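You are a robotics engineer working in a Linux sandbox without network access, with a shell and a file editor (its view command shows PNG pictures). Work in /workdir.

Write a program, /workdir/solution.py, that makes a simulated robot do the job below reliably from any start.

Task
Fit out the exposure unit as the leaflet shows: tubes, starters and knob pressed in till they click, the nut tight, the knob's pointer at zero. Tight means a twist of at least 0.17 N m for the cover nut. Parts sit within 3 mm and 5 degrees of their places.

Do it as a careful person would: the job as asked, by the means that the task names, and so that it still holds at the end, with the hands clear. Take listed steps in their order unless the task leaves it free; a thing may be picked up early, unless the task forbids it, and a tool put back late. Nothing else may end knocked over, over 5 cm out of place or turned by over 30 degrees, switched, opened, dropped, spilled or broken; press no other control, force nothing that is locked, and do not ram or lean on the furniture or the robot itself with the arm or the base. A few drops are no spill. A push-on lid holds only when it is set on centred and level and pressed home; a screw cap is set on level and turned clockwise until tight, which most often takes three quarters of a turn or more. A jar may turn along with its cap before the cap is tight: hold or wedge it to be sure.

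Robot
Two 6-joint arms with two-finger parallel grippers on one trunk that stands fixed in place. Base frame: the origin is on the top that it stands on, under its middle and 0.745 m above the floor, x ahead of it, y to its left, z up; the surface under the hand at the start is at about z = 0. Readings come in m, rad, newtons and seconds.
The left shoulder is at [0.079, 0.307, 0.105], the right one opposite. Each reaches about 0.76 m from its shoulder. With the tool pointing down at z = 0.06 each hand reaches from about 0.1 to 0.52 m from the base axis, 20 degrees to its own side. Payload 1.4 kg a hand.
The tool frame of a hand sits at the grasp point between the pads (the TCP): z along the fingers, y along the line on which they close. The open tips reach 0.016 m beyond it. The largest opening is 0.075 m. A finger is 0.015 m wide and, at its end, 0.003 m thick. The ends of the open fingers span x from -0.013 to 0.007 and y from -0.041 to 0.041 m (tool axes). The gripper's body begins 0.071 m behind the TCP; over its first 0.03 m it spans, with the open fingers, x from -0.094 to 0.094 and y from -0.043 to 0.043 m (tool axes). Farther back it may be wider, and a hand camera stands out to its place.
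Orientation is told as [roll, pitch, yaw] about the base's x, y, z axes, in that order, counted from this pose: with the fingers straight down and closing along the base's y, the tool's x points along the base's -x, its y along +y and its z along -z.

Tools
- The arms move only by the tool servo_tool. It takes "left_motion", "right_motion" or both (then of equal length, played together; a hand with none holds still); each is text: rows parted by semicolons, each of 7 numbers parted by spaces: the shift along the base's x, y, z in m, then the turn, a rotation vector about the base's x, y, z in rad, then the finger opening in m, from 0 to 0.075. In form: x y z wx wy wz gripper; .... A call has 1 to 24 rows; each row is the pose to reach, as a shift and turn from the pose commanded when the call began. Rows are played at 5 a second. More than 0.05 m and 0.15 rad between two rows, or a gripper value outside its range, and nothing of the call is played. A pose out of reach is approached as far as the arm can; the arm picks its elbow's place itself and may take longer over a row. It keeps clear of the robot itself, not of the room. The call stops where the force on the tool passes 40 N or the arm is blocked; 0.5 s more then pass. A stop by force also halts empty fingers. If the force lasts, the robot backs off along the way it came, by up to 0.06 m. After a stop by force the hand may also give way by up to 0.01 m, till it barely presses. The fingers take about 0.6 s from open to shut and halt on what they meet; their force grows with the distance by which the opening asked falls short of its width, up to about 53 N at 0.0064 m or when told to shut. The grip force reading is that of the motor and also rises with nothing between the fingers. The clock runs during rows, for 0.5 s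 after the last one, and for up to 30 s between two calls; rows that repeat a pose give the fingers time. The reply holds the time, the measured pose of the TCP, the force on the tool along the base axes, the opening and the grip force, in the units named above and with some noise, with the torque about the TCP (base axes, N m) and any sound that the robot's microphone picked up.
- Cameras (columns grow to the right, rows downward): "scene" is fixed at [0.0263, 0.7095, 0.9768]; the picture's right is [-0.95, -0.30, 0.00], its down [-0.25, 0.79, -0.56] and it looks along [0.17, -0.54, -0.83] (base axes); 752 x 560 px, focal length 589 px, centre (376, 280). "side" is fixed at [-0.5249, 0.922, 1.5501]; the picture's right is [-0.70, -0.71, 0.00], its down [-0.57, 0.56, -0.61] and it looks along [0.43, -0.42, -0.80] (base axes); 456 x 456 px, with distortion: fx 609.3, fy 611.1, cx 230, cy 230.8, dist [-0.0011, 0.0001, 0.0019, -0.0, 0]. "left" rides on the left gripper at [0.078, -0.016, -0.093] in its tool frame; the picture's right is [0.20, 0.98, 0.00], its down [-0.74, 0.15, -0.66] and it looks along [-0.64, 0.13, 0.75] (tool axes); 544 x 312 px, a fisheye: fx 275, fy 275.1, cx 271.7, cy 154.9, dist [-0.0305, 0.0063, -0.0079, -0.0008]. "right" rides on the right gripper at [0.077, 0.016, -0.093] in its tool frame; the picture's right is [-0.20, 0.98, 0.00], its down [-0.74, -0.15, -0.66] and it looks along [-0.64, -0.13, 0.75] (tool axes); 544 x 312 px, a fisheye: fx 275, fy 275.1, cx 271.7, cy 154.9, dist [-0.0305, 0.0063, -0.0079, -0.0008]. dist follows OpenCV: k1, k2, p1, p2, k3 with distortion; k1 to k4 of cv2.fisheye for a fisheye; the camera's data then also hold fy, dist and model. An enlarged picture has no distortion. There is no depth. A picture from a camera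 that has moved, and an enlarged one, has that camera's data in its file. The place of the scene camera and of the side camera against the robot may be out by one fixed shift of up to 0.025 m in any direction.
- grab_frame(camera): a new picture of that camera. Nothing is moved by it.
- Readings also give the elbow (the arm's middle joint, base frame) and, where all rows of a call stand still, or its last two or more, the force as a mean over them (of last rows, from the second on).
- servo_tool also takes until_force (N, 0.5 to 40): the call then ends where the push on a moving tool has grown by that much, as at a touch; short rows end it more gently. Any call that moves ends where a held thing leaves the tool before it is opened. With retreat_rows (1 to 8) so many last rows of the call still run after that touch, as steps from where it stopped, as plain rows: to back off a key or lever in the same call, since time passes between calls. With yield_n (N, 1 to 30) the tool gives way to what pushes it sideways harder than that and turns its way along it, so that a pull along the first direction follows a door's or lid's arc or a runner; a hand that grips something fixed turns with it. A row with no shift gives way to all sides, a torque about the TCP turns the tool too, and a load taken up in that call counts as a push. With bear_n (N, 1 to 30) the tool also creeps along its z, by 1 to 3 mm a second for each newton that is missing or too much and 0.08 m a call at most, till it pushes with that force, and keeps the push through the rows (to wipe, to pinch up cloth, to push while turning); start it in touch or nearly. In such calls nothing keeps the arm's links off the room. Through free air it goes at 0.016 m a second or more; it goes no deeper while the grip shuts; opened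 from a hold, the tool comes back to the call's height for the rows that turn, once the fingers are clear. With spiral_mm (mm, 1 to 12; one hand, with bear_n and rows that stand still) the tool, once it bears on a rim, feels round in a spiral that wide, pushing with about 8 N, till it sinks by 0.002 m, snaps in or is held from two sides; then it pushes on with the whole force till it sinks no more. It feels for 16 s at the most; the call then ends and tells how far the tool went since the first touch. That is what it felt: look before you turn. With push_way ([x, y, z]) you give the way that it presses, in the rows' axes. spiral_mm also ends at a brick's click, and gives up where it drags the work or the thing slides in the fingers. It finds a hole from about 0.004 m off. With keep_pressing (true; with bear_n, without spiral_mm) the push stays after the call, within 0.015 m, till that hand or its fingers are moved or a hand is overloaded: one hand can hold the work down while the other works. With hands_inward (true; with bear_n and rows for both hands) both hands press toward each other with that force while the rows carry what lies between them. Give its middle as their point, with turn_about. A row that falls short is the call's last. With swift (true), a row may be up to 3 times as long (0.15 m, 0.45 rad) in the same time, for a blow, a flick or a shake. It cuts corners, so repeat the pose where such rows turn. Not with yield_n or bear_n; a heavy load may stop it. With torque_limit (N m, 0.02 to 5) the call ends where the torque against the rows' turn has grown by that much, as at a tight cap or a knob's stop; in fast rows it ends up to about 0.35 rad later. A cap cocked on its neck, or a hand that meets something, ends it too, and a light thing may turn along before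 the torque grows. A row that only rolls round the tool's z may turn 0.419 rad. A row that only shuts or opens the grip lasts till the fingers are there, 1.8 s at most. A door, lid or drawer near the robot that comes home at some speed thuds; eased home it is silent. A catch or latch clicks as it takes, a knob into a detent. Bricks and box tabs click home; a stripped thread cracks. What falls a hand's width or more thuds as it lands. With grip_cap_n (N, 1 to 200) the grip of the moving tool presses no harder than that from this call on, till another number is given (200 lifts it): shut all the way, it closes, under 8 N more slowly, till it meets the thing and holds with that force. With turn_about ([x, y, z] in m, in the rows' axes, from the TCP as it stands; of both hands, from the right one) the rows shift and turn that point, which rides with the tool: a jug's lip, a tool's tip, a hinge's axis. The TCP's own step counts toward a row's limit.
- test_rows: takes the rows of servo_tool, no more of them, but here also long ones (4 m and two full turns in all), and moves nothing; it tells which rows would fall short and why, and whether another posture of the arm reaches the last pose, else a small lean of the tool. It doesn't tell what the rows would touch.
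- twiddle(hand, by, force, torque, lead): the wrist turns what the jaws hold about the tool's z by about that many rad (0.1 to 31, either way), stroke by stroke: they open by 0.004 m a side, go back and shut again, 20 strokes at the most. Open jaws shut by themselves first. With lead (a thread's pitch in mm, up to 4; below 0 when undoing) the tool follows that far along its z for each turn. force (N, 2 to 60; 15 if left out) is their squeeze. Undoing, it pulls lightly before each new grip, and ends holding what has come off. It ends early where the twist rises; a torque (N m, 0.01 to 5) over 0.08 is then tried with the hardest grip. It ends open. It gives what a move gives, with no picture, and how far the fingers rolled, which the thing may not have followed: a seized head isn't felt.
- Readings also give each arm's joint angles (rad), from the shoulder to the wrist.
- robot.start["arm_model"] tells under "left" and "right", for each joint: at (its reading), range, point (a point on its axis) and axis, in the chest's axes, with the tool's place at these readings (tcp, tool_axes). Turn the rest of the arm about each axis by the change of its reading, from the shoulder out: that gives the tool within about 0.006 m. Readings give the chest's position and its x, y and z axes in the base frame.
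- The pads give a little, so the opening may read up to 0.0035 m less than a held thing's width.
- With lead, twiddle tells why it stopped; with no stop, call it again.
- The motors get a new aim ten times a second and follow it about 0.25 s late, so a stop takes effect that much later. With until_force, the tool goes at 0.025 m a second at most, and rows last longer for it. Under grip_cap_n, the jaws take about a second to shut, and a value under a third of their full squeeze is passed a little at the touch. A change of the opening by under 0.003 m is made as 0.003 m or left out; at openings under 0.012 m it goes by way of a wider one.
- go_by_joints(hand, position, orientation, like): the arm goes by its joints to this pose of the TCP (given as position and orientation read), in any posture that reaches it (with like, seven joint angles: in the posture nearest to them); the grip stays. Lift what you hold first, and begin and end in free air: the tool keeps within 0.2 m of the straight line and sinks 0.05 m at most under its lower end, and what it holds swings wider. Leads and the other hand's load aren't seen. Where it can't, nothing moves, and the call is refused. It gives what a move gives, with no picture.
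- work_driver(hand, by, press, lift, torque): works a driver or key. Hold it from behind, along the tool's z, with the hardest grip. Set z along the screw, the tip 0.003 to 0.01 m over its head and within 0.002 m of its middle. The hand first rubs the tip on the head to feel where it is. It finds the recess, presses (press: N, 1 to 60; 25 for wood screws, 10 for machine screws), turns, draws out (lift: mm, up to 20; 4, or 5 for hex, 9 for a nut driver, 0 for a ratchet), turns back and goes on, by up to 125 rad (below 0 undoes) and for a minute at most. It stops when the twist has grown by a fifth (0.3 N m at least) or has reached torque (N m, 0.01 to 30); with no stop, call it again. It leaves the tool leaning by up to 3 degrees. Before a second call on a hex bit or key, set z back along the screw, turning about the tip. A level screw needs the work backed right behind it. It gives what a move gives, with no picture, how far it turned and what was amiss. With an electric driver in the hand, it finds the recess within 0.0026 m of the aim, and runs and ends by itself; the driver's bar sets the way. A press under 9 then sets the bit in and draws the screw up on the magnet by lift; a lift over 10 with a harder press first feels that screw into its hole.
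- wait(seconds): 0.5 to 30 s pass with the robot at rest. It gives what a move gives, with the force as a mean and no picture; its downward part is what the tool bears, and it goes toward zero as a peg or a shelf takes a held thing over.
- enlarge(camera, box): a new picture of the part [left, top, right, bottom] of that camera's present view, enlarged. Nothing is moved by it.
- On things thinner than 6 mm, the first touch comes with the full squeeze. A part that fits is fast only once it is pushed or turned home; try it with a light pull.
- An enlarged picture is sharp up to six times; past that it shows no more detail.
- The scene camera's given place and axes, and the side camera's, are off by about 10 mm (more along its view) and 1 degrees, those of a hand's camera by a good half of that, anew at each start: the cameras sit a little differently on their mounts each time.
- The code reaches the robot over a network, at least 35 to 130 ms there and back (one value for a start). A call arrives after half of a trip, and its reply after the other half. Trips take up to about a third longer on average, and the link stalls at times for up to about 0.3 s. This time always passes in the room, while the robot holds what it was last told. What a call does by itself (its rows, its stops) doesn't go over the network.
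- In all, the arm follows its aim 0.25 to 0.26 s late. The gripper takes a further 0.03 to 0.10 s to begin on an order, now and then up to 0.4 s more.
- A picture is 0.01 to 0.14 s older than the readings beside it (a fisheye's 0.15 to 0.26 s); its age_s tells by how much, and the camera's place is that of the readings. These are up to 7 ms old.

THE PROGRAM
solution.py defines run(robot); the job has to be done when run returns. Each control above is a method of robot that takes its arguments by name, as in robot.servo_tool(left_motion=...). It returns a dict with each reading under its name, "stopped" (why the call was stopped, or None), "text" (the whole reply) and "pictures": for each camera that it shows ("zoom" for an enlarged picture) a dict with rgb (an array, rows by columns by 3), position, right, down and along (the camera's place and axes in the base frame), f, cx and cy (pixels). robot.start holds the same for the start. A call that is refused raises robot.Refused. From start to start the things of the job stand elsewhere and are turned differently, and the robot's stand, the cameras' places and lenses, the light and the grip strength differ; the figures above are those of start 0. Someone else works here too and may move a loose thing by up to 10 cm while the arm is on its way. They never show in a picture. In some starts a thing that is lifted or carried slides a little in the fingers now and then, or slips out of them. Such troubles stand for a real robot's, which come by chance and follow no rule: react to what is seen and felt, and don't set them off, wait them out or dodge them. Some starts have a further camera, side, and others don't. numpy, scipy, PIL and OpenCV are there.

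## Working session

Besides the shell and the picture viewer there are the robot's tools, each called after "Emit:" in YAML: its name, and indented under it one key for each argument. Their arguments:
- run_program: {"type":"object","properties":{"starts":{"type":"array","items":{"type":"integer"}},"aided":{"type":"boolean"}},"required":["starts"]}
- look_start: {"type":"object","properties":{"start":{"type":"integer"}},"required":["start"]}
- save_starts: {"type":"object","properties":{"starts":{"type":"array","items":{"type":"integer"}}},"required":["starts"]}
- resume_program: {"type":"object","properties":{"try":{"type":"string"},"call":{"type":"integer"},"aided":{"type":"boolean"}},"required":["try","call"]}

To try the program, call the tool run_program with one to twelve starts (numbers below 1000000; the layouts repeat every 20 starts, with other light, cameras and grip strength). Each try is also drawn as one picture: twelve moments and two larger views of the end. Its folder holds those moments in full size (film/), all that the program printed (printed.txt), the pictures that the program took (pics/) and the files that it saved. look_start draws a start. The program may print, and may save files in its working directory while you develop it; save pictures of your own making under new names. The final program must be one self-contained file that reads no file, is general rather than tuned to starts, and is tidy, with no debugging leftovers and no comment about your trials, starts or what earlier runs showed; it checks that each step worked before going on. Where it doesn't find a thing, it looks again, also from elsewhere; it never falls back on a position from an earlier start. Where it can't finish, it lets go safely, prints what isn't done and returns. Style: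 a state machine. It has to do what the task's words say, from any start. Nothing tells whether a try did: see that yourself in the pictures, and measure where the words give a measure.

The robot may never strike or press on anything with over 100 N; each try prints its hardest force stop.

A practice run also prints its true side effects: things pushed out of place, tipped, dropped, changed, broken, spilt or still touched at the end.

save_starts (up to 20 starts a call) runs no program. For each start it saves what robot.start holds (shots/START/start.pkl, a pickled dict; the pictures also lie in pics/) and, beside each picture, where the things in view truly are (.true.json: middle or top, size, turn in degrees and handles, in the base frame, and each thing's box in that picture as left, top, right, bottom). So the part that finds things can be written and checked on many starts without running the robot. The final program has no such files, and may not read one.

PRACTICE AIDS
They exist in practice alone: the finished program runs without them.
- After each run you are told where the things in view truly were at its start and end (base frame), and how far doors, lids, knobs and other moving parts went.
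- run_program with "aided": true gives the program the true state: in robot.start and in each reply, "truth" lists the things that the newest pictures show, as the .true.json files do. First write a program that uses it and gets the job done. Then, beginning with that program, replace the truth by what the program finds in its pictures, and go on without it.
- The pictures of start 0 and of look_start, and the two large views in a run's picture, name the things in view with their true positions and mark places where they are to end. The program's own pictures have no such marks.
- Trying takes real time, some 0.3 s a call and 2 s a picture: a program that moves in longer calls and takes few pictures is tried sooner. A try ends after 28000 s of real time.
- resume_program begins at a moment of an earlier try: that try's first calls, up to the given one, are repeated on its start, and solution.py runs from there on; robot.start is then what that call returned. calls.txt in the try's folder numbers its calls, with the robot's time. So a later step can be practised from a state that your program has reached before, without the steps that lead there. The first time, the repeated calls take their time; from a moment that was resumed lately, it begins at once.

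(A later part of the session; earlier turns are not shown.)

```bash
cd /workdir && cat src/g_skills.py
```

```text
# ---------------------------------------------------------------- looking about

KNOWN = np.zeros((6, 6))
SIGHT = unit(np.array([0, -0.25, 1]))
ATTITUDES = combine(spins(24), np.array([pose(R=DOWN @ rot((a * DEG, b * DEG, 0))) for a in range(-30, 31, 15) for b in range(-30, 31, 15)]))
AROUND = np.r_[np.eye(3), -np.eye(3)]
NEAR = 0.42


class Part:
    """A part as far as it is known: its pose, the covariance of that, the arm that tells so, and its seat once it is in."""

    def __init__(self, kind, T, cov, witness):
        self.kind, self.T, self.cov, self.witness, self.seat = kind, T, cov, witness, None


class Bench:
    """The two arms and the parts, and the skills to get about and to look."""

    def __init__(self, robot):
        self.robot, self.board, self.parts, self.heard = robot, pose(), [], []
        self.arms = [Arm(robot, name, self.heard) for name in ("left", "right")]

    def bodies(self, without=None):
        return [(UNIT, pose()), (TUBE_REST, self.board), *[(part.kind.shape, part.T) for part in self.parts if part is not without]]

    def other(self, arm):
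        return self.arms[arm is self.arms[0]]

    def terrain(self, arm=None, without=None):
        """What stands on the table; for an arm also the robot itself, with the other arm parked."""
        fixed = [(shape, self.board) for shape in (BOARD, LEAFLET, WALLS)]
        pieces = [apply(T, P) for shape, T in fixed + self.bodies(without) for P in shape.pieces]
        if arm:
            other = self.other(arm)
            hand = apply(other.tool_at(other.parked), hand_points(WIDE)[1])[:, None] + 0.018 * AROUND
            limbs = arm_points(other, other.parked)[:, None] + 0.054 * AROUND
            parked = apply(inv(other.base), np.vstack([hand, limbs]).reshape(-1, 3))
            pieces += [apply(arm.base, P) for P in (*KEEP_OUT.pieces, parked)]
        return Terrain(pieces)

    def travel(self, arm, goal):
        """Takes the arm to these joint angles, with the other one out of the way."""
        for mover, target in ((self.other(arm), self.other(arm).parked), (arm, goal)):
            if not np.abs(mover.links - target).max() < (0.003 if mover is arm else 0.1):
                for links in route(mover, self.terrain(mover, mover.held), target):
                    mover.go(links, 0.12 if mover.held else 0.18)

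    def viewpoint(self, arm, target, distance, roll=None):
        """The cost and the joint angles of a pose from which the hand's camera has a free, steep view of the target."""
        tools = np.concatenate([ATTITUDES] * 3)
        reach = distance * np.repeat((1, 0.85, 1.25), len(ATTITUDES))
        tools[:, :3, 3] = target - np.einsum("nij,nj->ni", tools[:, :3, :3], apply(arm.mount, reach[:, None] * SIGHT))
        terrain, links, eyes = self.terrain(arm), arm.links_for(tools), (tools @ arm.mount)[:, :3, 3]
        cost = rate(arm, terrain, tools, WIDE, 0) + 3 * np.abs(np.log(reach / distance)) - 5 * unit(eyes - target)[:, 2]
        cost += np.interp(terrain.clearance(apply_all(tools, hand_points(WIDE)[0][::9])), (0.02, 0.05), (2, 0), left=np.inf)
        cost += 0.1 * np.abs(links - arm.links).sum(1) + (0 if roll is None else 2 * np.abs(links[:, 5] - roll))
        for k in np.argsort(cost)[:60]:
            free = cast([(UNIT, pose())], eyes[k], unit(target - eyes[k])[None])[0][0] > reach[k] - 0.02
            if np.isfinite(cost[k]) and free:
                return cost[k], links[k]
        return np.inf, None

    def look_at(self, target, distance, arms=None, roll=None):
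        """Points a hand's camera at the target; gives that arm, or None if neither can."""
        options = [(*self.viewpoint(arm, np.array(target), distance, roll), arm) for arm in arms or self.arms]
        _, links, arm = min(options, key=cheapness)
        if links is None:
            return None
        self.travel(arm, links)
        self.open_wide(arm)
        return arm

    def open_wide(self, arm):
        """Gets the fingers out of the camera's view, if there is room."""
        if arm.opening < WIDE and self.terrain(arm).clearance(apply(arm.tool, hand_points(WIDE)[0])) > 0.007:
            arm.set_fingers(WIDE)

    def see(self, arm, view, shape, T, cov, others, carried=False, alike=0.55, support=0.45, deviations=np.inf):
        """The pose of a shape that is expected at T, or None if the view does not show it within so many deviations."""
        doubt = arm.doubt(T, cov, carried)
        fit = locate(view, shape, T, doubt, others)
        shift = gap(fit.T, T)[:3]
        if fit.support < support or fit.points < 12 or shift @ inv(doubt[:3, :3]) @ shift > deviations ** 2:
            return None
        return arm.learn(view, T, cov, fit, carried) if likeness(view, shape, fit.T, others)[0] >= alike else None

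    def see_fingers(self, arm):
        """Finds out how the camera sits on the hand."""
        view = arm.photo(apply(arm.tool, [(0, side * (arm.width / 2 + 0.012), z) for side in (-1, 1) for z in (-0.03, 0.025)]))
        view.cover = []
        return self.see(arm, view, hand_shape(arm.width, shown=2), arm.tool, KNOWN, [], carried=True, alike=0) is not None

    def see_unit(self, arm, view):
        held = [(arm.held.kind.shape, arm.tool @ arm.grip)] if arm.held else []
        return self.see(arm, view, UNIT, pose(), KNOWN, self.bodies(arm.held)[1:] + held, alike=0) is not None

    def calibrate(self, arm):
        """Looks at the unit and the fingers from several sides."""
        seen = 0
        for roll, y in ((0, 0), (1.3, -0.08), (-1.3, -0.08), (0.6, 0.05), (-0.6, -0.04)):
            if seen < 3 and self.look_at((0, y, 0.03), 0.24, [arm], roll):
                seen += self.see_unit(arm, arm.photo())
                self.see_fingers(arm)
        if seen < 2:
            raise Trouble(f"the {arm.name} camera does not show the unit")

    def see_part(self, arm, part):
        """Whether the part shows about where and how it is thought to lie; it is then known better."""
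        kind, others = part.kind, self.bodies(part)
        view = arm.photo(apply(part.T, kind.shape.points * (1 + 0.012 / kind.radius)))
        cov = part.cov + spread((0.01, 0.01, 0.002), 2) * (part.witness is not arm) * min(norm(part.T[:2, 3]) / 0.3, 1) ** 2
        T = self.see(arm, view, kind.shape, part.T, cov, others, support=0.33, deviations=4.5)
        if T is not None:
            part.T, part.cov, part.witness = put_right(view, kind, T, others), spread((0.0015, 0.0015, 0.0007), (1, 1, 2)), arm
        return T is not None and norm(gap(part.T, T)[3:]) < 1

    def sits(self, arm, part, seat):
        """Whether the part is seen to sit in the seat, if need be from other sides. The pane is looked at as a whole,
        since it would hardly slant with an edge on the rim."""
        kind, slant = part.kind, (1.4 if part.kind is PANE else 4) * DEG
        for attempt, roll in enumerate((None, 0.5, -0.5)):
            if attempt or kind is PANE:
                self.look_at(seat[:3, 3], 0.35 if kind is PANE else 0.2 + kind.radius / 2, [arm], roll)
            part.T, part.cov, part.witness = kind.nearest(seat, part.T), spread(0.003, 3), arm
            if self.see_unit(arm, arm.photo()) and self.see_part(arm, part):
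                off = gap(part.T, kind.nearest(seat, part.T))
                if norm(off[:2]) < 0.003 and abs(off[2]) < 0.004 and norm(off[3:6 - (kind is KNOB)]) < slant:
                    part.T = kind.nearest(seat, part.T)
                    return True
        return False

    def see_held(self, arm, view):
        """Finds out how the part sits in the fingers: still as it was taken, or slid and swung between the pads.
        One that is held by its edge may have sagged as well."""
        kind, tool, others = arm.held.kind, arm.tool, self.bodies(arm.held)
        T, pads = tool @ arm.taken, tool @ pose(0.01 * EZ)
        overhang = (T[:3, 3] - pads[:3, 3]) @ tool[:3, 1]
        sags = np.outer((0, 2.5 * DEG, 5 * DEG)[:1 + 2 * (abs(overhang) > 0.05)], np.sign(overhang) * np.cross(EZ, tool[:3, 1]))

        def belief(T, slide, sway, swing):
            about = lever(T[:3, 3] - pads[:3, 3])
            return about @ spread((slide, 0.0003, slide), (sway, swing, 1), tool[:3, :3]) @ about.T

        cov = belief(T, 0.001, 1, 1.5)
        fit = locate(view, kind.shape, T, arm.doubt(T, cov, True), others)
        if fit.support < 0.8:
            swings = np.outer(np.linspace(-10, 10, 21) * min(0.0025 / kind.radius, 5 * DEG), tool[:3, 1])
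            poses = [moved(pads, turn=swing + sag) @ inv(pads) @ T for swing in swings for sag in sags]
            least = max(fit.support + 0.08, 0.4), max(likeness(view, kind.shape, fit.T, others)[0] - 0.1, 0.55)
            merit = 0.0
            for _, start in search(view, kind.shape, poses, grid(0.014, 0.001, tool[:3, 0], tool[:3, 2]), 3, others, keep=3 * len(sags)):
                wide = belief(start, 0.003, len(sags), 4)
                slid = Fit([view], kind.shape, start, arm.doubt(start, wide, True), others, widths=(5, 3, 1.5, 1))
                match = np.array([slid.support, likeness(view, kind.shape, slid.T, others)[0]])
                if np.all(match > least) and match.sum() > merit:
                    T, cov, fit, merit, arm.taken = start, wide, slid, match.sum(), inv(tool) @ slid.T
        seen = fit.support > 0.25
        if seen:
            T = arm.learn(view, T, cov, fit, carried=True)
            arm.grip = inv(arm.tool) @ T
            if kind is not COVER:
                slide = inv(T) @ put_right(view, kind, T, others)
                arm.grip, arm.taken = arm.grip @ slide, arm.taken @ slide
        return seen

    def see_pointer(self, arm, knob):
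        """The angle by which the seated knob's pointer is off zero."""
        if self.see_unit(arm, arm.photo()) and self.see_part(arm, knob):
            T, view = pose(knob.T[:3, 3], yaw=yaw_of(knob.T)), arm.photo(apply(knob.T, 0.025 * AROUND))
            fit = Fit([view], Shape([POINTER]), T, spread((0.001, 0.001, 0.0001), (0.1, 0.1, 8)),
                      [(Shape(rounds=KNOB_BODY), T)], widths=(5, 3, 1.5, 1), spacing=3)
            if fit.support > 0.5:
                return yaw_of(fit.T)
        raise Trouble("the knob's pointer does not show")

    def missing(self):
        return [kind for kind in KINDS if sum(part.kind is kind for part in self.parts) < len(kind.seats)]

    def known(self, kind, place, within=0.016):
        return any(norm(place - part.T[:len(place), 3]) < within for part in self.parts if part.kind is kind)

    def note(self, arm, view, kind, fit):
        """Adds a part that was found, unless it is known already."""
        T, cov = settled(kind, put_right(view, kind, fit.T, self.bodies()), view.T[:3, 3], self.terrain(), self.board)
        taken = [kind.shape.contains(apply(inv(part.T), T[:3, 3]), 0.003) for part in self.parts if part.kind is kind]
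        fresh = on_table(T[:3, 3]) and not any(taken)
        if fresh:
            self.parts.append(Part(kind, T, cov, arm))
        return fresh

    def scan_for_large(self, arm, view, kind, find, sure):
        """Notes the parts of a large kind that are well in sight; gives the places of those that are not."""
        doubtful = []
        while kind in self.missing() and len(doubtful) < 2:
            known = [(part.kind.shape, part.T) for part in self.parts if part.seat is None or part.kind is kind]
            view.blank_out([(LEAFLET, self.board), (STAND, arm.base), *known, *doubtful] + [(UNIT, pose())] * (find is find_on_table))
            fit = find(view, kind, self.bodies())
            if fit is None:
                break
            if fit.shown < sure or norm(fit.T[:3, 3] - view.T[:3, 3]) > NEAR:
                doubtful.append((kind.shape, fit.T))
            elif not self.note(arm, view, kind, fit):
                break
        return [T[:2, 3] for _, T in doubtful]

    def scan_for_small(self, arm, view, kind):
        """Notes the parts of a small kind that a closer picture confirms; gives the places of the other likely spots."""
        view.blank_out([(LEAFLET, self.board), (STAND, arm.base), *[(part.kind.shape, part.T) for part in self.parts if part.kind.small]])
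        eye, leads = view.T[:3, 3], []
        for uv in spots(view, kind.paint, 2.5e-5, 1.5e-3)[:6]:
            ray = view.rays(uv)
            level = max(eye[2] + ray[2] * cast([*self.bodies(), (BOARD, self.board)], eye, ray[None])[0][0], TABLE)
            place = view.on_level(uv, level + 0.014)
            if kind in self.missing() and on_table(place) and not self.known(kind, place):
                closer = norm(place - eye) < NEAR and arm.photo(place + 0.036 * AROUND)
                fit = closer and find_small(closer, kind, place, level, self.bodies())
                if fit:
                    self.note(arm, closer, kind, fit)
                else:
                    leads.append(place[:2])
        return leads

    def scan(self, arm, finders, sure):
        """Looks for the missing parts from where the arm is; gives the places that deserve a closer look."""
        view, leads = arm.photo(), []
        for kind in reversed(self.missing()):
            if kind.small:
                leads += [(kind, place) for place in self.scan_for_small(arm, view, kind)]
            else:
                leads += [(kind, place) for find in finders for place in self.scan_for_large(arm, view, kind, find, sure)]
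        return leads


# ---------------------------------------------------------------- handling

TIGHT = 0.33  # N m as read; the wrist's friction makes up about 0.06 of it
LIGHT = 25  # N; a grip that slips before it can do harm


class Hands(Bench):
    """The skills to take parts and to fit them."""

    def grasp(self, part, move, trusting):
        """Comes down on the part, aiming by eye on the way, and shuts the fingers on it."""
        arm, kind = move.arm, part.kind

        def tool(share):
            return move.backed_off(kind.nearest(part.T, move.start) @ move.aim, share)

        self.travel(arm, arm.links_for(tool(1)))
        self.open_wide(arm)
        try:
            for share in (0.4, 0):
                far_off = share and move.way[1].any()
                if not (self.see_part(arm, part) or trusting or far_off):
                    raise Trouble(f"the {kind.name} is not where it was")
                if share:
                    arm.set_fingers(move.width + SPARE)
                arm.slide(tool(share))
            arm.home_in(tool(0), apply(tool(0), EZ * 0.01), np.array([0.0013, 0.0013, 0.001, 0.03, 0.03, 0.03]))
            off = gap(inv(tool(0)) @ arm.tool, pose()) * (1, 0, 1, 0, 1, 0)
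            self.pinch(arm, kind, move.width, askew=0.02 * norm((move.aim @ inv(move.grip))[2, :2]))
        except Trouble:
            if move.way[1].any():
                arm.set_fingers(move.width + SPARE)
                arm.go(arm.links_for(tool(1)), 0.06)
            raise
        arm.held, arm.grip = part, inv(move.grip @ pose(off[:3], rot(off[3:])))
        arm.taken = arm.grip

    @staticmethod
    def pinch(arm, kind, width, squeeze=200, askew=0.0):
        """Shuts the fingers on something of this width, which may seem wider by `askew`."""
        arm.set_fingers(0, squeeze)
        if not -0.004 < arm.width - width < 0.003 + askew:
            raise Trouble(f"the fingers missed the {kind.name}")

    def check_hold(self, arm, move, points=np.zeros((0, 3))):
        """Makes sure that the part is still held, and how; the picture takes in the points as well."""
        kind = arm.held.kind
        view = arm.photo(np.vstack([apply(arm.tool @ arm.grip, kind.shape.points * (1 + 0.008 / kind.radius)), points]))
        if len(points):
            self.see_unit(arm, view)
        if arm.width < move.width - 0.004 or not self.see_held(arm, view) and not kind.broad:
            raise Trouble(f"the {kind.name} has slipped in the fingers")

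    def let_go(self, arm):
        """Opens the hand and lifts it clear."""
        part, arm.held = arm.held, None
        if part:
            part.T, part.cov, part.witness = arm.tool @ arm.grip, spread((0.003, 0.003, 0.002), 4), arm
        arm.bear()
        arm.relax()
        arm.set_fingers(min(arm.width + SPARE, WIDE) if arm.opening == 0 else arm.opening)
        arm.go(lifted(arm, arm.links, 0.045), 0.06)

    def put_down(self, arm, T):
        part, kind = arm.held, arm.held.kind
        self.travel(arm, arm.links_for(raised(T, 0.03) @ inv(arm.grip)))
        self.see_held(arm, arm.photo(apply(arm.tool @ arm.grip, kind.shape.points * 1.4)))
        T = kind.nearest(T, arm.tool @ arm.grip)
        arm.slide(raised(T, 0.006) @ inv(arm.grip))
        arm.grope([raised(T, -0.002) @ inv(arm.grip)])
        self.let_go(arm)
        R = turn_onto(T[:3, 2], EZ) @ T[:3, :3] if T[2, 2] > 0.8 else T[:3, :3]
        part.T = kind.resting(R, *part.T[:2, 3], apply(T, kind.shape.points)[:, 2].min())
        part.cov = spread((0.004, 0.004, 0.0007), (1, 1, 4))

    def put_away(self, arm, origin):
        """Puts the held part on free ground or back where it came from, or else straight down; one that is fast stays."""
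        kind, terrain = arm.held.kind, self.terrain(arm, arm.held)
        arm.bear()
        arm.relax()
        higher = lifted(arm, arm.links, 0.02)
        arm.go(higher, 0.04)
        if arm.tool[2, 3] < arm.tool_at(higher)[2, 3] - 0.012:
            return self.let_go(arm)
        sites, cost = rest_sites(terrain, kind, 3000)
        back = np.inf if within_unit(origin) else 2 if kind.small else -5
        sites, cost = combine(np.array([origin, *sites]), kind.turns), np.repeat([back, *cost], len(kind.turns))
        cost = cost + rate(arm, terrain, raised(sites, 0.004) @ inv(arm.grip), arm.width + SPARE, 0.03)
        cost += 4 * norm(sites[:, :3, 3] - arm.tool[:3, 3], axis=1)
        try:
            if np.isfinite(cost.min()):
                return self.put_down(arm, sites[cost.argmin()])
        except Trouble as trouble:
            print(f"Setback: {trouble}.")
        if arm.held and arm.width > 0.002:
            below = np.vstack([apply(arm.grip, kind.cloud), *hand_points(arm.width)])
            arm.go(lifted(arm, arm.links, -max(terrain.headroom(apply(arm.tool, below), [0])[0], 0)), 0.04)
        self.let_go(arm)

    def offset(self, arm, seat):
        """How far the held part is from its seat."""
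        now = arm.tool @ arm.grip
        return gap(now, arm.held.kind.nearest(seat, now))

    def past_rims(self, arm, seat):
        """The poses by which one side of the held part dips past each rim and slides to the wall, and the other follows."""
        kind, poses = arm.held.kind, []
        extent = np.abs(kind.shape.points @ seat[:3, :3].T).max(0)
        for height, axes, dip, leeway in kind.guides:
            options = []
            for side in np.outer((1, -1), axes * np.where(apply(arm.tool, arm.grip[:3, 3]) > arm.tool[:3, 3], 1, -1)):
                tilt = np.cross(EZ, side * dip / extent)
                steps = [(height + dip * axes.sum() + 0.003, -leeway, tilt), (height, -leeway, tilt), (height, leeway + 0.002, tilt),
                         (max(height - dip, kind.drop), leeway + 0.002, 0 * tilt)]
                options.append([moved(seat, z * EZ + shift * side, turn) for z, shift, turn in steps])
            poses += max(options, key=lambda option: min(arm.room(arm.links_for(option @ inv(arm.grip))).min(), 0.02))
        return poses

    def into_round(self, arm, seat, whim):
        """The poses by which the held part, leaning, hooks the rim of a round fit, slides till that centres it, and rights itself."""
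        kind, terrain, options = arm.held.kind, self.terrain(arm, arm.held), []
        foot = pose(kind.shape.lo[2] * EZ)
        leans, before, past, deep = ((12, 7, 0), -0.003, 0.006, 0.003) if kind.peg else ((20, 13, 7), -0.0015, 0.008, 0.007)
        for way, most in itertools.product(spins(12)[:, :3, 0], leans):
            lean = min(most * DEG, 0.008 / (kind.shape.points @ seat[:3, :3].T @ way).max())
            tilt, onward = lean * np.cross(EZ, way), way if kind.peg else -way
            steps = [(0.005, before, tilt), (-deep, before, tilt), (-deep - 0.0005, past, tilt), (-deep - 0.0015, 0.6 * past, 0 * tilt),
                     (-0.007, 0.001, 0 * tilt)]
            poses = np.array([moved(seat @ foot, (kind.entry + z) * EZ + shift * onward, turn) for z, shift, turn in steps]) @ inv(foot)
            cost = rate(arm, terrain, poses[:3] @ inv(arm.grip), arm.width, 0).max()
            options.append((min(cost, 50) - 25 * lean + whim * CHANCE.random(), list(poses)))
        return min(options, key=cheapness)[1]

    def insert(self, move, whim):
        """Lowers the held part into its seat; gives the height at which it came to rest."""
        arm, kind = move.arm, move.arm.held.kind
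        seat = raised(move.end, -kind.drop)
        corners = (apply(seat, kind.shape.points)[::7, None] + 0.025 * AROUND).reshape(-1, 3)
        self.travel(arm, arm.links_for(raised(seat, kind.lift) @ inv(arm.grip)))
        if not self.see_unit(arm, arm.photo()) and kind not in (REFLECTOR, PANE):
            raise Trouble("the unit is not where it was")
        self.check_hold(arm, move, corners)
        seat = kind.nearest(seat, arm.tool @ arm.grip)
        poses = self.past_rims(arm, seat) if kind.guides else self.into_round(arm, seat, whim)
        arm.slide(poses[0] @ inv(arm.grip))
        self.check_hold(arm, move, corners)
        if not kind.guides:
            turn = 0.0008 / max(kind.radius, 0.02)
            tolerance = np.array([0.001, 0.001, 0.002, 2 * turn, 2 * turn, 0.1 if kind.round else turn])
            arm.home_in(poses[0] @ inv(arm.grip), apply(poses[0], kind.shape.lo[2] * EZ), tolerance)
        arm.grope([T @ inv(arm.grip) for T in [*poses[1:], raised(seat, kind.drop - 0.0015)]])
        if kind.home < self.offset(arm, seat)[2] < kind.entry - 0.003:
            self.jiggle(arm, seat)
        for each in self.arms:
            each.allow_for_drift()
        return self.offset(arm, seat)[2]

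    def jiggle(self, arm, seat):
        """Works a part that hangs on an edge round in a small circle."""
        kind = arm.held.kind
        turn = min(0.002 / kind.radius, 2 * DEG)
        ring = [moved(seat, (0.003 * np.cos(a), 0.003 * np.sin(a), kind.drop), turn * np.sin(2.5 * a) * EZ) for a in np.linspace(0, 4 * np.pi, 17)]
        arm.grope([T @ inv(arm.grip) for T in [*ring, raised(seat, kind.drop - 0.0015)]])

    def last_catch(self):
        """What was last heard of a catch: "click" as it took, "pop" as it let go, or None."""
        return next((sound.replace("snap", "click") for sound in reversed(self.heard) if sound in ("snap", "click", "pop")), None)

    def press_home(self, arm):
        """Presses the held part down until it clicks, and a little more."""
        for force in (12, 18, 23, 28, 32):
            done = self.last_catch() == "click"
            arm.push(force)
            if done and force > 15:
                break
        arm.push(0)

    def holds_fast(self, arm):
        """Whether the held part withstands a light pull."""
        arm.relax()
        before = arm.tool
        arm.grope([raised(before, 0.01)])
        rise = arm.tool[2, 3] - before[2, 3]
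        arm.relax()
        return rise < 0.004 and self.last_catch() != "pop"

    def turning_arc(self, part, seat):
        """The arm and its tool poses, five degrees apart, for the best clockwise stroke round a part in its seat."""
        options, round_about = [], combine(seat[None], spins(72)[::-1])
        for arm in self.arms:
            terrain = self.terrain(arm, part)
            for tilt in TILTS[2:-2]:
                tools = round_about @ grips([0.004 * EZ], EY, -EZ, [tilt], 0.006)[0]
                cost = rate(arm, terrain, tools, part.kind.widths[0] + SPARE, 0.02)
                for first, count in itertools.product(range(72), (7, 13, 19, 25, 31)):
                    k = (first + np.arange(count)) % 72
                    options.append((cost[k].max() + cost[k].mean() + abs(tilt) / 16 + 60 / count, arm, tools[k]))
        cost, arm, tools = min(options, key=cheapness)
        if not np.isfinite(cost):
            raise Trouble(f"no way was found to turn the {part.kind.name}")
        return arm, tools

    def come_round(self, arm, part, tool):
        """Brings the open fingers down on either side of a seated round part."""
        self.travel(arm, arm.links_for(raised(tool, 0.03)))
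        arm.set_fingers(part.kind.widths[0] + SPARE)
        if not self.see_unit(arm, arm.photo()):
            raise Trouble("the unit is not where it was")
        arm.slide(tool)
        arm.home_in(tool, apply(tool, EZ * 0.01), np.array([0.0015, 0.0015, 0.002, 0.03, 0.03, 0.05]))

    def run_down(self, arm, tools):
        """One stroke on the nut with a light grip, and the way back; tells whether the nut has begun to bite."""
        self.pinch(arm, NUT, NUT.widths[0], LIGHT)
        arm.follow(arm.links_for(raised(tools[1:], -0.002)), free=False)
        bites = arm.twist > 0.115
        arm.set_fingers(NUT.widths[0] + SPARE, LIGHT)
        arm.follow(arm.links_for(tools[::-1]))
        return bites

    def pull_tight(self, arm, tools):
        """Turns the nut step by step with the hardest grip; tells whether the twist has shown it to be tight."""
        self.pinch(arm, NUT, NUT.widths[0])
        links, twists = arm.links_for(tools), [0.0]
        for before, after in zip(links, links[1:]):
            arm.follow([after], free=False, start=before)
            twists.append(arm.twist)
            if min(twists[-2:]) > TIGHT:
                return True
        arm.set_fingers(NUT.widths[0] + SPARE)
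        arm.follow(links[::-1])
        return False
```

```bash
cd /workdir && cat src/h_job.py; cat /tmp/n1.py
```

```text
# ---------------------------------------------------------------- the job

SWEEP = [(-0.13, -0.27), (-0.11, -0.47), (0.12, -0.41), (0.05, -0.23), (-0.11, 0.33), (0.13, 0.38), (-0.18, 0.0)]
WIDER = [(x, y) for y in np.arange(-0.55, 0.56, 0.22) for x in (-0.25, -0.04, 0.15)]


class Job(Hands):
    """The state machine. Each state is a method that gives the next one."""

    def __init__(self, robot):
        super().__init__(robot)
        self.part = self.move = self.arm = self.lost = None
        self.setbacks, self.rounds, self.ready = [], 0, False

    def run(self, state):
        while state:
            try:
                state = state()
            except (Trouble, self.robot.Refused) as trouble:
                print(f"Setback: {trouble}.")
                self.setbacks.append(self.next_kind())
                state = self.recover if self.setbacks.count(self.next_kind()) < 14 else None
        undone = [f"{kind.name} ({len(self.free_seats(kind))})" for kind in KINDS if self.free_seats(kind)]
        print("Not fitted: " + ", ".join(undone) if undone else "The exposure unit is fitted out.")

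    def next_kind(self):
        return next((kind for kind in KINDS if self.free_seats(kind)), None)

    def free_seats(self, kind):
        return [seat for seat in kind.seats if not any(part.seat is seat for part in self.parts)]

    def set_up(self):
        """Finds the unit, and from it how the arms and their cameras truly stand."""
        for arm in self.arms:
            arm.go(arm.parked)
            self.see_fingers(arm)
        for y in (0.15, -0.1, 0.4):
            for arm in self.arms:
                arm.base = pose((-0.35, -y, TABLE))
            arm = self.look_at((0, 0, 0.03), 0.27)
            fit = arm and find_unit(arm.photo(), UNIT)
            if fit:
                for each in self.arms:
                    each.base = inv(pose(fit.T[:3, 3] * (1, 1, 0), yaw=yaw_of(fit.T))) @ each.base
                self.calibrate(arm)
                self.calibrate(self.other(arm))
                self.ready = True
                return self.survey
        raise Trouble("the unit was not found")

    def survey(self):
        """Looks for the missing parts: where one was lost or where parts are laid out, then at what caught the eye,
        then all over the table."""
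        lost, visited = self.lost, []
        wanted = [self.next_kind()] if self.rounds else KINDS
        agenda = [(0, None, place) for place in ([lost.T[:2, 3]] if lost else SWEEP)] + [(2, None, place) for place in WIDER]
        while agenda and any(kind in wanted for kind in self.missing()):
            fellows = [lost] if lost else [part for part in self.parts if part.kind in self.missing()]
            anchor = np.mean([part.T[:2, 3] for part in fellows or self.parts[:1]] or [(0, 0)], axis=0)
            agenda.sort(key=lambda entry: entry[0] + (entry[0] == 2) * norm(entry[2] - anchor))
            _, kind, place = agenda.pop(0)
            again = sum(norm(np.subtract(place, earlier)) < 0.04 for earlier in visited)
            if kind and (again > 1 or kind not in self.missing() or self.known(kind, place)):
                continue
            visited.append(place)
            arm = self.look_at((*place, 0.01), 0.25 if kind and kind.small else 0.3, roll=CHANCE.uniform(-1.5, 1.5) if again or self.setbacks else None)
            if arm:
                finders = (find_on_table, find_on_unit) if lost and norm(place) < 0.25 else (find_on_table,)
                agenda += [(1, *lead) for lead in self.scan(arm, finders, sure=0.6 if kind and again else 0.78)]
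        return self.choose

    def choose(self):
        """Takes up the next step of the leaflet, with the part of its kind that is easiest to fit."""
        kind, plans, self.part = self.next_kind(), [], None
        self.rounds += 1
        if kind is None or self.rounds > 70:
            return self.finish
        loose = [part for part in self.parts if part.kind is kind and part.seat is None]
        inside = [part for part in loose if within_unit(part.T)]
        for part in sorted(inside or loose, key=lambda part: -part.T[2, 2]):
            seats = [seat for seat in self.free_seats(kind) if kind.lies_in(part.T, seat)] or self.free_seats(kind)
            move = Move(self, part, seats, min(self.setbacks.count(kind), 2))
            plans.append((move.cost, move, part))
            if move.cost < 4:
                break
        if not plans:
            raise Trouble(f"no {kind.name} was found")
        cost, self.move, self.part = min(plans, key=cheapness)
        self.arm = self.move.arm
        if kind is NUT and NUT.lies_in(self.part.T, NUT.seats[0]):
            return self.tighten
        if not np.isfinite(cost):
            raise Trouble(f"no way was found to grip the {kind.name}")
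        return self.fetch

    def fetch(self):
        part, move = self.part, self.move
        found_again = self.lost and norm(part.T[:3, 3] - self.lost.T[:3, 3]) < 0.008
        self.grasp(part, move, trusting=found_again and part.witness is self.arm)
        self.heard.clear()
        if move.seat is not None and part.kind.clicks and part.kind.lies_in(part.T, move.seat):
            return self.press
        self.arm.bear()
        self.arm.slide(move.backed_off(self.arm.tool, 0.9))
        self.check_hold(self.arm, move)
        return self.shift if move.seat is None else self.seat

    def shift(self):
        """Puts the part where it can be gripped better."""
        self.put_down(self.arm, self.move.end)
        return self.choose

    def seat(self):
        kind = self.part.kind
        for attempt in range(2 if kind is TUBE else 4):
            height = self.insert(self.move, 3 * attempt)
            if height < kind.home:
                return self.press if kind.clicks else self.release
            self.arm.relax()
            self.arm.slide(raised(self.arm.tool, kind.lift - height), 0.04)
        raise Trouble(f"the {kind.name} does not go in")

    def press(self):
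        self.press_home(self.arm)
        if self.last_catch() != "click" and not self.holds_fast(self.arm):
            raise Trouble(f"the {self.part.kind.name} did not click")
        return self.release

    def release(self):
        self.let_go(self.arm)
        if self.last_catch() == "pop":
            return self.choose
        return {NUT: self.tighten, KNOB: self.dial}.get(self.part.kind, self.check)

    def tighten(self):
        """Screws the nut down stroke by stroke until it is tight."""
        self.arm, tools = self.turning_arc(self.part, NUT.seats[0])
        self.come_round(self.arm, self.part, tools[0])
        for _ in range(10 * 72 // (len(tools) - 1)):
            if self.run_down(self.arm, tools) and self.pull_tight(self.arm, tools):
                self.let_go(self.arm)
                return self.check
        raise Trouble("the nut does not get tight")

    def dial(self):
        """Turns the knob until its pointer is at zero."""
        arm, knob, seat = self.arm, self.part, KNOB.seats[0]
        for _ in range(8):
            angle = self.see_pointer(arm, knob)
            if abs(angle) < 2 * DEG:
                return self.check
            arm, tools = self.turning_arc(knob, seat)
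            self.arm, tool, turn = arm, tools[len(tools) // 2], np.clip(-1.1 * angle, -0.04 * len(tools), 0.04 * len(tools))
            self.come_round(arm, knob, tool)
            self.pinch(arm, KNOB, KNOB.widths[0], LIGHT)
            about = pose(seat[:3, 3])
            turns = [about @ pose(yaw=a) @ inv(about) @ arm.tool for a in np.linspace(0, turn, 2 + int(abs(turn) / 0.08))[1:]]
            arm.follow(arm.links_for(np.array(turns)), free=False)
            self.let_go(arm)
            knob.T = knob.T @ pose(yaw=turn)
        raise Trouble("the knob's pointer does not come to zero")

    def check(self):
        """Makes sure by eye that the part sits in its seat."""
        part, kind = self.part, self.part.kind
        seat = NUT.seats[0] if kind is NUT else self.move.seat
        if not self.sits(self.arm, part, seat):
            raise Trouble(f"the {kind.name} does not sit in its place")
        part.seat, self.lost = seat, None
        return self.inspect if len(kind.seats) > 1 and not self.free_seats(kind) else self.choose

    def inspect(self):
        """Looks over the other parts of a set once the last one is in."""
        kind = self.part.kind
        self.look_at(np.mean(kind.seats, 0)[:3, 3], 0.2 + kind.radius / 2, [self.arm])
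        for part in [part for part in self.parts if part.kind is kind and part is not self.part]:
            if not self.sits(self.arm, part, part.seat):
                self.part, part.seat = part, None
                raise Trouble(f"a {kind.name} has left its place")
        return self.choose

    def recover(self):
        """Frees the hands, and looks anew for the part that gave trouble."""
        arm = self.arm
        if arm and arm.held and arm.width > 0.002 and self.last_catch() != "click":
            self.put_away(arm, self.move.start)
        elif arm and arm.opening < WIDE:
            self.let_go(arm)
        if self.setbacks.count(self.next_kind()) > 9:
            return self.finish
        if self.part in self.parts and self.part.seat is None:
            self.parts.remove(self.part)
            self.lost = self.part
        return self.take_bearings if self.ready else self.set_up

    def take_bearings(self):
        """Makes sure where the unit stands; if it has been moved, the world frame goes with it."""
        arm = self.look_at((0, 0, 0.03), 0.27, roll=CHANCE.uniform(-1, 1))
        fit = arm and not self.see_unit(arm, arm.photo()) and find_unit(arm.photo(), SHELL)
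        if fit:
            back = inv(pose(fit.T[:3, 3] * (1, 1, 0), yaw=yaw_of(fit.T)))
            self.board = back @ self.board
            for part in self.parts:
                part.T = back @ part.T if part.seat is None else part.T
            for each in self.arms:
                each.base = back @ each.base
                each.allow_for_drift(0.003)
            self.see_unit(arm, arm.photo())
        return self.survey

    def finish(self):
        for arm in self.arms:
            self.travel(arm, arm.parked)


def run(robot):
    job = Job(robot)
    job.run(job.set_up)
exec(open('/workdir/ck.py').read())
Arm.would_reach=lambda a,p,o: a.room(p).min()>=0
Job.travel=lambda *a: None
j,name,st=load_ck('/workdir/runs/023_start103/ck_0467_choose.pkl')
part=[p for p in j.parts if p.kind is NUT][0]; kind=NUT
print(part.T, len(kind.grips))
ground=j.terrain(without=part); ter=[j.terrain(a,part) for a in j.arms]
starts=kind.tidy(part.T)@kind.turns
def costs(s,l): return np.stack([rate_grips(a,t,kind,s,l) for a,t in zip(j.arms,ter)],1)
tk=costs(starts,0.05).min(0); pt=costs(raised(combine(np.array(kind.seats),kind.turns),kind.drop),kind.lift).min(0)
rests,rel=rest_sites(ground,kind,150000//len(kind.grips)); there=costs(rests,0.05)
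ly=np.abs(rests[:,2,2])<0.1
for g in range(len(kind.grips)):
    z=kind.grips[g][:3,2]
    if z[0]>=0 or 1: print(g,'w',kind.widths[g],'ang %.0f'%np.degrees(np.arctan2(z[0],-z[2])),'y',kind.grips[g][:3,1].round(),'take',tk[:,g].round(1),'put',pt[:,g].round(1),'ly',np.isfinite(there[ly,:,g]).sum(0),'up',np.isfinite(there[~ly,:,g]).sum(0)) if g%2==0 and (kind.grips[g][1,1]>0.5 or kind.grips[g][2,1]>0.5) else 0
```

```bash
cd /workdir && cat src/e_arm.py | sed -n 1,301p; cat ck.py
```

```text
# ---------------------------------------------------------------- the arms

WIDE = 0.075


class Trouble(Exception):
    """A step did not go as it should."""


class Arm:
    """An arm with its hand camera. It learns from pictures where the tool truly is, and works round the friction.

    A link's true angle is its reading, plus an offset, a sag under weight, a give under the motor's push and a
    local rest. A Kalman filter estimates these along with the arm's foot and the camera's mount."""

    FRICTION = np.array([(0.0072, 0.004, 0.004, 0.013, 0.0125, 0.013), (0, 0.00227, 0.0024, 0.0039, 0.02, 0)])
    PLAY = np.array([0.011, 0.04, 0.026, 0.022, 0.022, 0.02])
    RIPPLE = np.array([0.0012, 0.0025, 0.0025, 0.002, 0.0018, 0.002])
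    STIFFNESS = np.array([80, 80, 80, 10, 10, 10])
    LOCAL = np.array([0.001, 0.001, 0.001, 0.0025, 0.002, 0.004])

    def __init__(self, robot, name, heard):
        self.robot, self.name, self.side, self.heard = robot, name, 1 if name == "left" else -1, heard
        self.linkage = Linkage(robot.start["arm_model"][name], np.array(robot.start["chest position"]), self.side)
        self.base, self.mount = pose(), self.linkage.mirror * MOUNT @ np.diag([self.side, self.side, 1, 1])
        self.terms = np.array([np.zeros(6), (0, 0.001, 0.001, 0.013, 0.018, 0), (0.45, 0, 0, 0.12, 0.25, 0.05), np.zeros(6)])
        doubt = [np.full(6, 0.035), (0, 0.001, 0.002, 0.01, 0.01, 0), (0.12, 0.03, 0.03, 0.1, 0.1, 0.1), self.LOCAL,
                 (0.02, 0.02, 0.006, 0.012, 0.012, 0.03), (0.0045, 0.0045, 0.0045, 0.01, 0.01, 0.01)]
        self.cov = np.diag(np.concatenate(doubt) ** 2)
        self.lens = View(robot.start["pictures"][name])
        self.read(robot.start)
        self.aim, self.opening, self.squeeze = self.q.copy(), WIDE, 200
        self.held = self.grip = self.taken = None
        self.load, self.brace = np.zeros(6), np.zeros(6)
        self.parked = self.linkage.inverse(pose((0.24, 0.3 * self.side, 0.17), rot(-0.3 * EY) @ DOWN))
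        self.parked[0] = -0.8 if name == "left" else 0
        self.gains = self.white_balance()

    # where the tool is

    def read(self, reply):
        R = Rotation.from_euler("xyz", reply[self.name + "_orientation"]).as_matrix() @ DOWN
        self.q = self.linkage.inverse(pose(reply[self.name + "_position"], R))
        self.width = reply[self.name + "_grip_width"]
        self.force, self.twist = np.array(reply[self.name + "_wrist_force"]), reply[self.name + "_wrist_torque"][2]

    def torques(self, q, own=1.0):
        return self.linkage.weight_torques(q, *self.load.reshape(2, 3), own)

    def band(self, q):
        """How far each motor trails its aim for friction, which grows with the load."""
        return self.FRICTION[0] + self.FRICTION[1] * np.abs(self.torques(q))

    def factors(self, q, lag):
        return np.ones(6), self.torques(q), -np.clip(lag, -self.PLAY, self.PLAY), np.ones(6)

    def bias(self, q, lag=0.0):
        return sum(term * factor for term, factor in zip(self.terms, self.factors(q, lag)))

    @property
    def links(self):
        return self.q + self.bias(self.q, self.aim - self.q)

    def tool_at(self, links):
        return self.base @ self.linkage.forward(links)

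    def links_for(self, T):
        return self.linkage.inverse(inv(self.base) @ T)

    def room(self, links):
        return self.linkage.room(links - self.bias(links))

    @property
    def tool(self):
        return self.tool_at(self.links)

    def jacobian(self, point):
        places, axes = self.linkage.joints(self.links)
        axes = axes @ self.base[:3, :3].T
        return np.c_[np.cross(axes, point - apply(self.base, places)), axes].T

    # looking

    def white_balance(self):
        """The colour gains that make the fingers look grey."""
        self.lens.T = self.tool @ self.mount
        uv = self.lens.lattice(3).reshape(-1, 2)
        depth = cast([(hand_shape(self.width), self.tool)], self.lens.T[:3, 3], self.lens.rays(uv))[0]
        colours = self.lens.rgb[self.lens.pixels(uv[np.isfinite(depth)])]
        grey = colours[colours.sum(1) <= np.percentile(colours.sum(1), 70)].mean(0) + 1
        return grey.mean() / grey

    def photo(self, points=None):
        """A picture from the hand's camera: the whole view, or enlarged about some points."""
        self.lens.T = self.tool @ self.mount
        if points is None:
            reply = self.robot.grab_frame(camera=self.name)
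        else:
            uv = np.clip(self.lens.project(points), 0, self.lens.size)
            size = int(np.clip(np.ptp(uv, axis=0).max() + 30, 130, self.lens.size[1]))
            corner = np.clip((uv.min(0) + uv.max(0) - size) / 2, 0, self.lens.size - size).astype(int)
            box = [int(value) for value in (*corner, *(corner + size))]
            reply = self.robot.enlarge(camera=self.name, box=box)
        self.listen(reply)
        view = View(reply["pictures"][self.name if points is None else "zoom"], self.gains)
        view.T, view.cover = self.lens.T, [(hand_shape(self.width, slack=0.001), self.tool)]
        return view

    def influence(self, point, carried):
        """How the filter's errors move the place at which something seems to be."""
        J, R = self.jacobian(point), np.kron(np.eye(2), self.tool[:3, :3])
        arm = [J * factor for factor in self.factors(self.q, self.aim - self.q)] + [lever(point - self.base[:3, 3])]
        return -np.c_[np.hstack(arm) * (not carried), lever(point - (self.tool @ self.mount)[:3, 3]) @ R]

    def doubt(self, T, cov, carried=False):
        """The covariance of the pose at which a thing will show, if its own is cov."""
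        G = self.influence(T[:3, 3], carried)
        return cov + G @ self.cov @ G.T + 1e-12 * np.eye(6)

    def learn(self, view, T, cov, fit, carried=False):
        """Shares what a fit found out between the filter and the thing expected at T; gives the thing's pose."""
        S, tool = self.doubt(T, cov, carried), self.tool
        gain = self.cov @ self.influence(T[:3, 3], carried).T @ inv(S)
        step, own = gain @ gap(fit.T, T), cov @ inv(S) @ gap(fit.T, T)
        self.cov = self.cov - gain @ (S - fit.cov) @ gain.T
        self.terms = self.terms + step[:24].reshape(4, 6)
        self.base, self.mount = moved(self.base, step[24:27], step[27:30]), moved(self.mount, step[30:33], step[33:])
        T, seen = moved(T, own[:3], own[3:]), inv(view.T) @ fit.T
        if carried:
            T = self.tool @ self.mount @ seen
        else:
            self.base = T @ inv(self.tool @ self.mount @ seen) @ self.base
        view.T = self.tool @ self.mount
        view.cover = [(shape, self.tool @ inv(tool) @ at) for shape, at in view.cover]
        return T

    def allow_for_drift(self, shift=0.001):
        """Widens the doubt about the unit's place, as it may slide when it is touched."""
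        about = lever(self.base[:3, 3])
        self.cov[24:30, 24:30] += about @ spread((shift, shift, 0), (0, 0, 400 * shift)) @ about.T

    # moving

    def listen(self, reply):
        self.heard += re.findall(r"snap|click|pop|thud|crack", reply["text"].partition("heard:")[2].partition("\n")[0])

    def call(self, control, **arguments):
        before, reply = self.q, getattr(self.robot, control)(**arguments)
        self.read(reply)
        self.listen(reply)
        keep = np.ones(36)
        keep[18:24] = np.exp(-np.abs(self.q - before).sum() / 0.6)
        self.terms[3] *= keep[18]
        self.cov *= np.outer(keep, keep)
        self.cov[18:24, 18:24] += np.diag((1 - keep[18] ** 2) * self.LOCAL ** 2)
        return reply

    def bracing(self, aims):
        return -self.torques(aims, own=0.037) / self.STIFFNESS

    def rows(self, angles, opening):
        """The rows that lead from the last command through these joint angles, as the robot's controls take them."""
        start = self.linkage.forward(self.aim + self.brace)
        rows = [(*gap(T, start), opening) for T in self.linkage.forward(angles)]
        return {self.name + "_motion": "; ".join(" ".join(f"{value:.5f}" for value in row) for row in rows)}

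    def would_reach(self, path, opening):
        """Whether the robot would let the links go through these angles."""
        path = np.vstack([np.linspace(self.links, path[0], 8)[1:], path[1:]])
        if self.room(path).min() < 0:
            return False
        aims = path - self.bias(path)
        return "fall short" not in self.robot.test_rows(**self.rows(aims + self.bracing(aims), opening))["text"]

    def play(self, aims, rest=2, **options):
        """Commands these joint angles row by row, braced against the load; raises Trouble if the robot stops."""
        fade = np.r_[np.linspace(1, 0, len(aims) + 1)[1:], np.zeros(rest)]
        aims = np.array([*aims, *[aims[-1]] * rest])
        braces = self.bracing(aims) + fade[:, None] * (self.brace - self.bracing(self.aim))
        aims = np.clip(aims + braces, self.linkage.low + 0.008, self.linkage.high - 0.008) - braces
        path = self.in_short_steps(np.array([(self.aim, self.brace), *zip(aims, braces)]))
        for part in np.split(path, range(24, len(path), 24)):
            reply = self.call("servo_tool", **self.rows(part.sum(1), self.opening), **options)
            self.aim, self.brace = part[-1].copy()
            if reply["stopped"]:
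                self.aim, self.brace = self.q.copy(), np.zeros(6)
                raise Trouble(f"the {self.name} arm was stopped: {reply['stopped']}")
            if "out of reach" in reply["text"]:
                self.aim = self.q + np.clip(self.aim - self.q, -self.band(self.q), self.band(self.q))
                raise Trouble(f"the {self.name} arm fell short")
        return reply

    def in_short_steps(self, path):
        """The aims and braces that follow the first pair, with more put in where a step is too long for a row."""
        T = self.linkage.forward(path.sum(1))
        steps = np.array([gap(b, a) for a, b in zip(T, T[1:])])
        cuts = 1 + np.maximum(norm(steps[:, :3], axis=1) / 0.047, norm(steps[:, 3:], axis=1) / 0.14).astype(int)
        return np.concatenate([np.linspace(a, b, count + 1)[1:] for a, b, count in zip(path, path[1:], cuts)])

    def bear(self, push=0.0):
        """Sets the load that the next rows brace against: the held part's weight, less a downward push (N) on it."""
        weight, point = (self.held.kind.weight, self.grip[:3, 3]) if self.held else (0.0, TIP * EZ)
        self.load = np.r_[(push - weight) * EZ, point * (1, self.side, 1)]

    def push(self, force):
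        """Bears straight down with this force (N), on something that keeps the tool where it is."""
        before, flex = self.load[2], self.bias(self.q)
        self.bear(force)
        rows = 2 + int(abs(self.load[2] - before) / 3.5)
        return self.play(np.linspace(self.aim, self.aim + flex - self.bias(self.q), rows)[1:])

    def relax(self):
        """Takes all strain out of the joints."""
        self.play(self.paced([self.aim, self.q], 0.1))

    def paced(self, path, speed):
        """The joint path cut into rows that move the tool at about this speed (m/s)."""
        path = np.array(path)
        fine = np.concatenate([np.linspace(a, b, 12)[1:] for a, b in zip(path, path[1:])])
        T = self.linkage.forward(np.vstack([path[:1], fine]))
        turns = Rotation.from_matrix(T[1:, :3, :3] @ np.swapaxes(T[:-1, :3, :3], 1, 2)).magnitude()
        effort = np.r_[0, np.cumsum(np.maximum(norm(np.diff(T[:, :3, 3], axis=0), axis=1), turns / 3)) + 1e-9]
        count = int(np.ceil(effort[-1] / (speed / 5)))
        steps = np.r_[0.5, np.ones(count - 1), 0.5, 0.25] if count > 1 else np.ones(1)
        marks = steps.cumsum() / steps.sum() * effort[-1]
        return np.stack([np.interp(marks, effort, column) for column in np.vstack([path[:1], fine]).T], 1)

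    def follow(self, rows, free=True, start=None):
        """Takes the links from where they are, or were last sent, through these angles, leading each joint by its friction."""
        at, aim, aims = self.links if start is None else start, self.aim.copy(), []
        way, run = np.where(np.abs(self.aim - self.q) > 0.6 * self.band(self.q), np.sign(self.aim - self.q), 0), np.zeros(6)
        for links in rows:
            go = np.abs(links - at) > 0.0012
            turn = go & (np.sign(links - at) != way)
            way = np.where(go, np.sign(links - at), way)
            lag = way * self.band(links)
            led = links - self.bias(links, lag) + lag
            run = np.where(turn, 0, run) + go * np.abs(links - at)
            onward = aim + (links - at) - (self.bias(links) - self.bias(at))
            aim = np.where(turn | (go & (run > 0.05)), led, np.where(go, onward, aim))
            at = np.where(go, links, at)
            aims.append(aim)
        reply = self.play(aims, rest=3)
        self.aim += 0.3 * free * (run > 0.025) * np.clip(self.q + lag - self.aim, -0.008, 0.008)
        return reply

    def go(self, links, speed=0.17):
        return self.follow(self.paced([self.links, links], speed))

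    def line(self, T):
        """The joint path on which the tool goes straight to T."""
        now = self.tool
        step = gap(T, now)
        path = self.links_for(np.array([moved(now, k * step[:3], k * step[3:]) for k in np.linspace(0, 1, 5)[1:]]))
        if self.room(path).min() < min(0, self.room(self.links) - 0.01):
            raise Trouble(f"the {self.name} arm cannot reach there")
        return path

    def slide(self, T, speed=0.06):
        """Takes the tool straight to T; raises Trouble if something keeps it from sinking or from rising."""
        way = np.sign(T[2, 3] - self.tool[2, 3])
        self.follow(self.paced([self.links, *self.line(T)], speed))
        if way * (T[2, 3] - self.tool[2, 3]) > 0.009:
            raise Trouble(f"something holds the {self.name} hand back")

    def grope(self, poses):
        """Goes slowly through poses that may lie a little inside what the held part touches."""
        path = [self.links, *self.links_for(np.array(poses))]
        if self.room(np.array(path[1:])).min() < -0.02:
            raise Trouble(f"the {self.name} arm cannot reach there")
        return self.follow(np.vstack([np.vstack([self.paced([a, b], 0.018), b]) for a, b in zip(path, path[1:])]), free=False)

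    def home_in(self, T, point, tolerance):
        """Nudges single joints until the tool is at T, within tolerances taken at the point. A tool that does not
        follow rests on something, and is given a goal just above that."""
        choices = np.array(list(itertools.product((False, True), repeat=6)))
        for attempt in range(5):
            error = lever(point - T[:3, 3]) @ gap(T, self.tool) / tolerance
            if max(norm(error[:2]), abs(error[2]), norm(error[3:5]), abs(error[5])) < 1:
                return
            J, lag, band = self.jacobian(point) / tolerance[:, None], self.aim - self.q, self.band(self.q)
            if attempt and norm(self.jacobian(point)[:3] @ (lag - np.clip(lag, -band, band))) > 0.004:
                rise = max(-error[2] * tolerance[2], 0) + 0.001
                if rise > 0.0055:
                    raise Trouble(f"something is under the {self.name} hand")
                T, point = raised(T, rise), point + rise * EZ
                self.relax()
                self.go(self.links_for(T), 0.03)
            elif attempt < 4:
                steps = np.linalg.pinv(J * choices[:, None], 1e-6) @ error
                turning = steps * lag < 0.6 * band * np.abs(steps)
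                scatter = choices * self.RIPPLE * np.where(turning, 1.0, 0.6)
                cost = ((steps @ J.T - error) ** 2).sum(1) + scatter ** 2 @ (J ** 2).sum(0)
                best = 1 + cost[1:].argmin()
                led = steps[best] + (0.85 * np.sign(steps[best]) * band - lag) * (1 + self.terms[2]) * turning[best]
                self.play(self.paced([self.aim, self.aim + led * choices[best]], 0.1))

    def set_fingers(self, opening, squeeze=200):
        cap = {} if squeeze == self.squeeze else {"grip_cap_n": squeeze}
        self.opening, self.squeeze = opening, squeeze
        return self.play([self.aim], rest=2, **cap)
# offline: load a checkpoint with the present sources
import pickle, sys, glob, json, time, os
exec(''.join(open(f).read()+'\n\n' for f in sorted(glob.glob('/workdir/src/[a-z]_*.py'))))
from PIL import Image
np.set_printoptions(precision=4, suppress=True, linewidth=200)
SHARED = {('kind', i): k for i, k in enumerate(KINDS)}
SHARED.update({('seat', i, j): x for i, k in enumerate(KINDS) for j, x in enumerate(k.seats)})
def load_ck(path, robot=None):
    class U(pickle.Unpickler):
        def persistent_load(s, k): return robot if k == ('robot',) else globals()[k[1]] if k[0] == 'cls' else SHARED[k]
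    return U(open(path, 'rb')).load()
def pic(f,g=1.0):
    d=json.load(open(f[:-4]+'.json')); d['rgb']=np.array(Image.open(f).convert('RGB')); return View(d,g)
class _R: pass
def gains_of(run,name,memo={}):
    if (run,name) not in memo:
        r=_R(); r.start=pickle.load(open('/workdir/shots/%d/start.pkl'%int(run.split('start')[-1]),'rb')); memo[run,name]=Arm(r,name,[]).gains
    return memo[run,name]
def frames(run,last=10**9):
    return [k+1 for k,l in enumerate([l.split() for l in open(f'{run}/calls.txt') if l[0].isdigit()]) if l[3]=='grab_frame' and k<last]
def overlay(view, bodies, others=(), r=0):
    im = view.rgb.copy()
    for sh, T, col in bodies:
        o = Outline(view, sh, T, others, 4)
        for u, v in view.project(apply(T, o.P)): cv2.circle(im, (int(round(u)), int(round(v))), r, col, -1)
    return im
def view_at(run, n, job):
    """the grab_frame picture of call n with the calibration of job"""
    calls=[l.split() for l in open(f'{run}/calls.txt') if l[0].isdigit()]
    k=sum(c[3]=='grab_frame' for c in calls[:n]); assert calls[n-1][3]=='grab_frame', calls[n-1]
    files=sorted([f for f in glob.glob(f'{run}/pics/*.png') if f.endswith(('left.png','right.png')) and not os.path.basename(f).startswith('000')],key=lambda f:int(os.path.basename(f).split('_')[0]))
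    f=files[k-1]; a=job.arms[f.endswith('right.png')]
    tr=[e for e in pickle.load(open(f'{run}/trace.pkl','rb')) if e['name']==a.name]
    e=[e for e in tr if e['n']<n][-1]; nx=[e for e in tr if e['n']>n]
    a.q=e['q']; a.aim=nx[0]['aim0'] if nx else a.q.copy(); a.load=e['load']; a.width=float(re.search(a.name+r'_grip_width: (\S+)',e['text']).group(1))
    v=pic(f,a.gains if hasattr(a,"gains") else gains_of(run,a.name)); v.T=a.lens.T=a.tool@a.mount; v.cover=[(hand_shape(a.width,slack=0.001),a.tool)]
    return a,v
```

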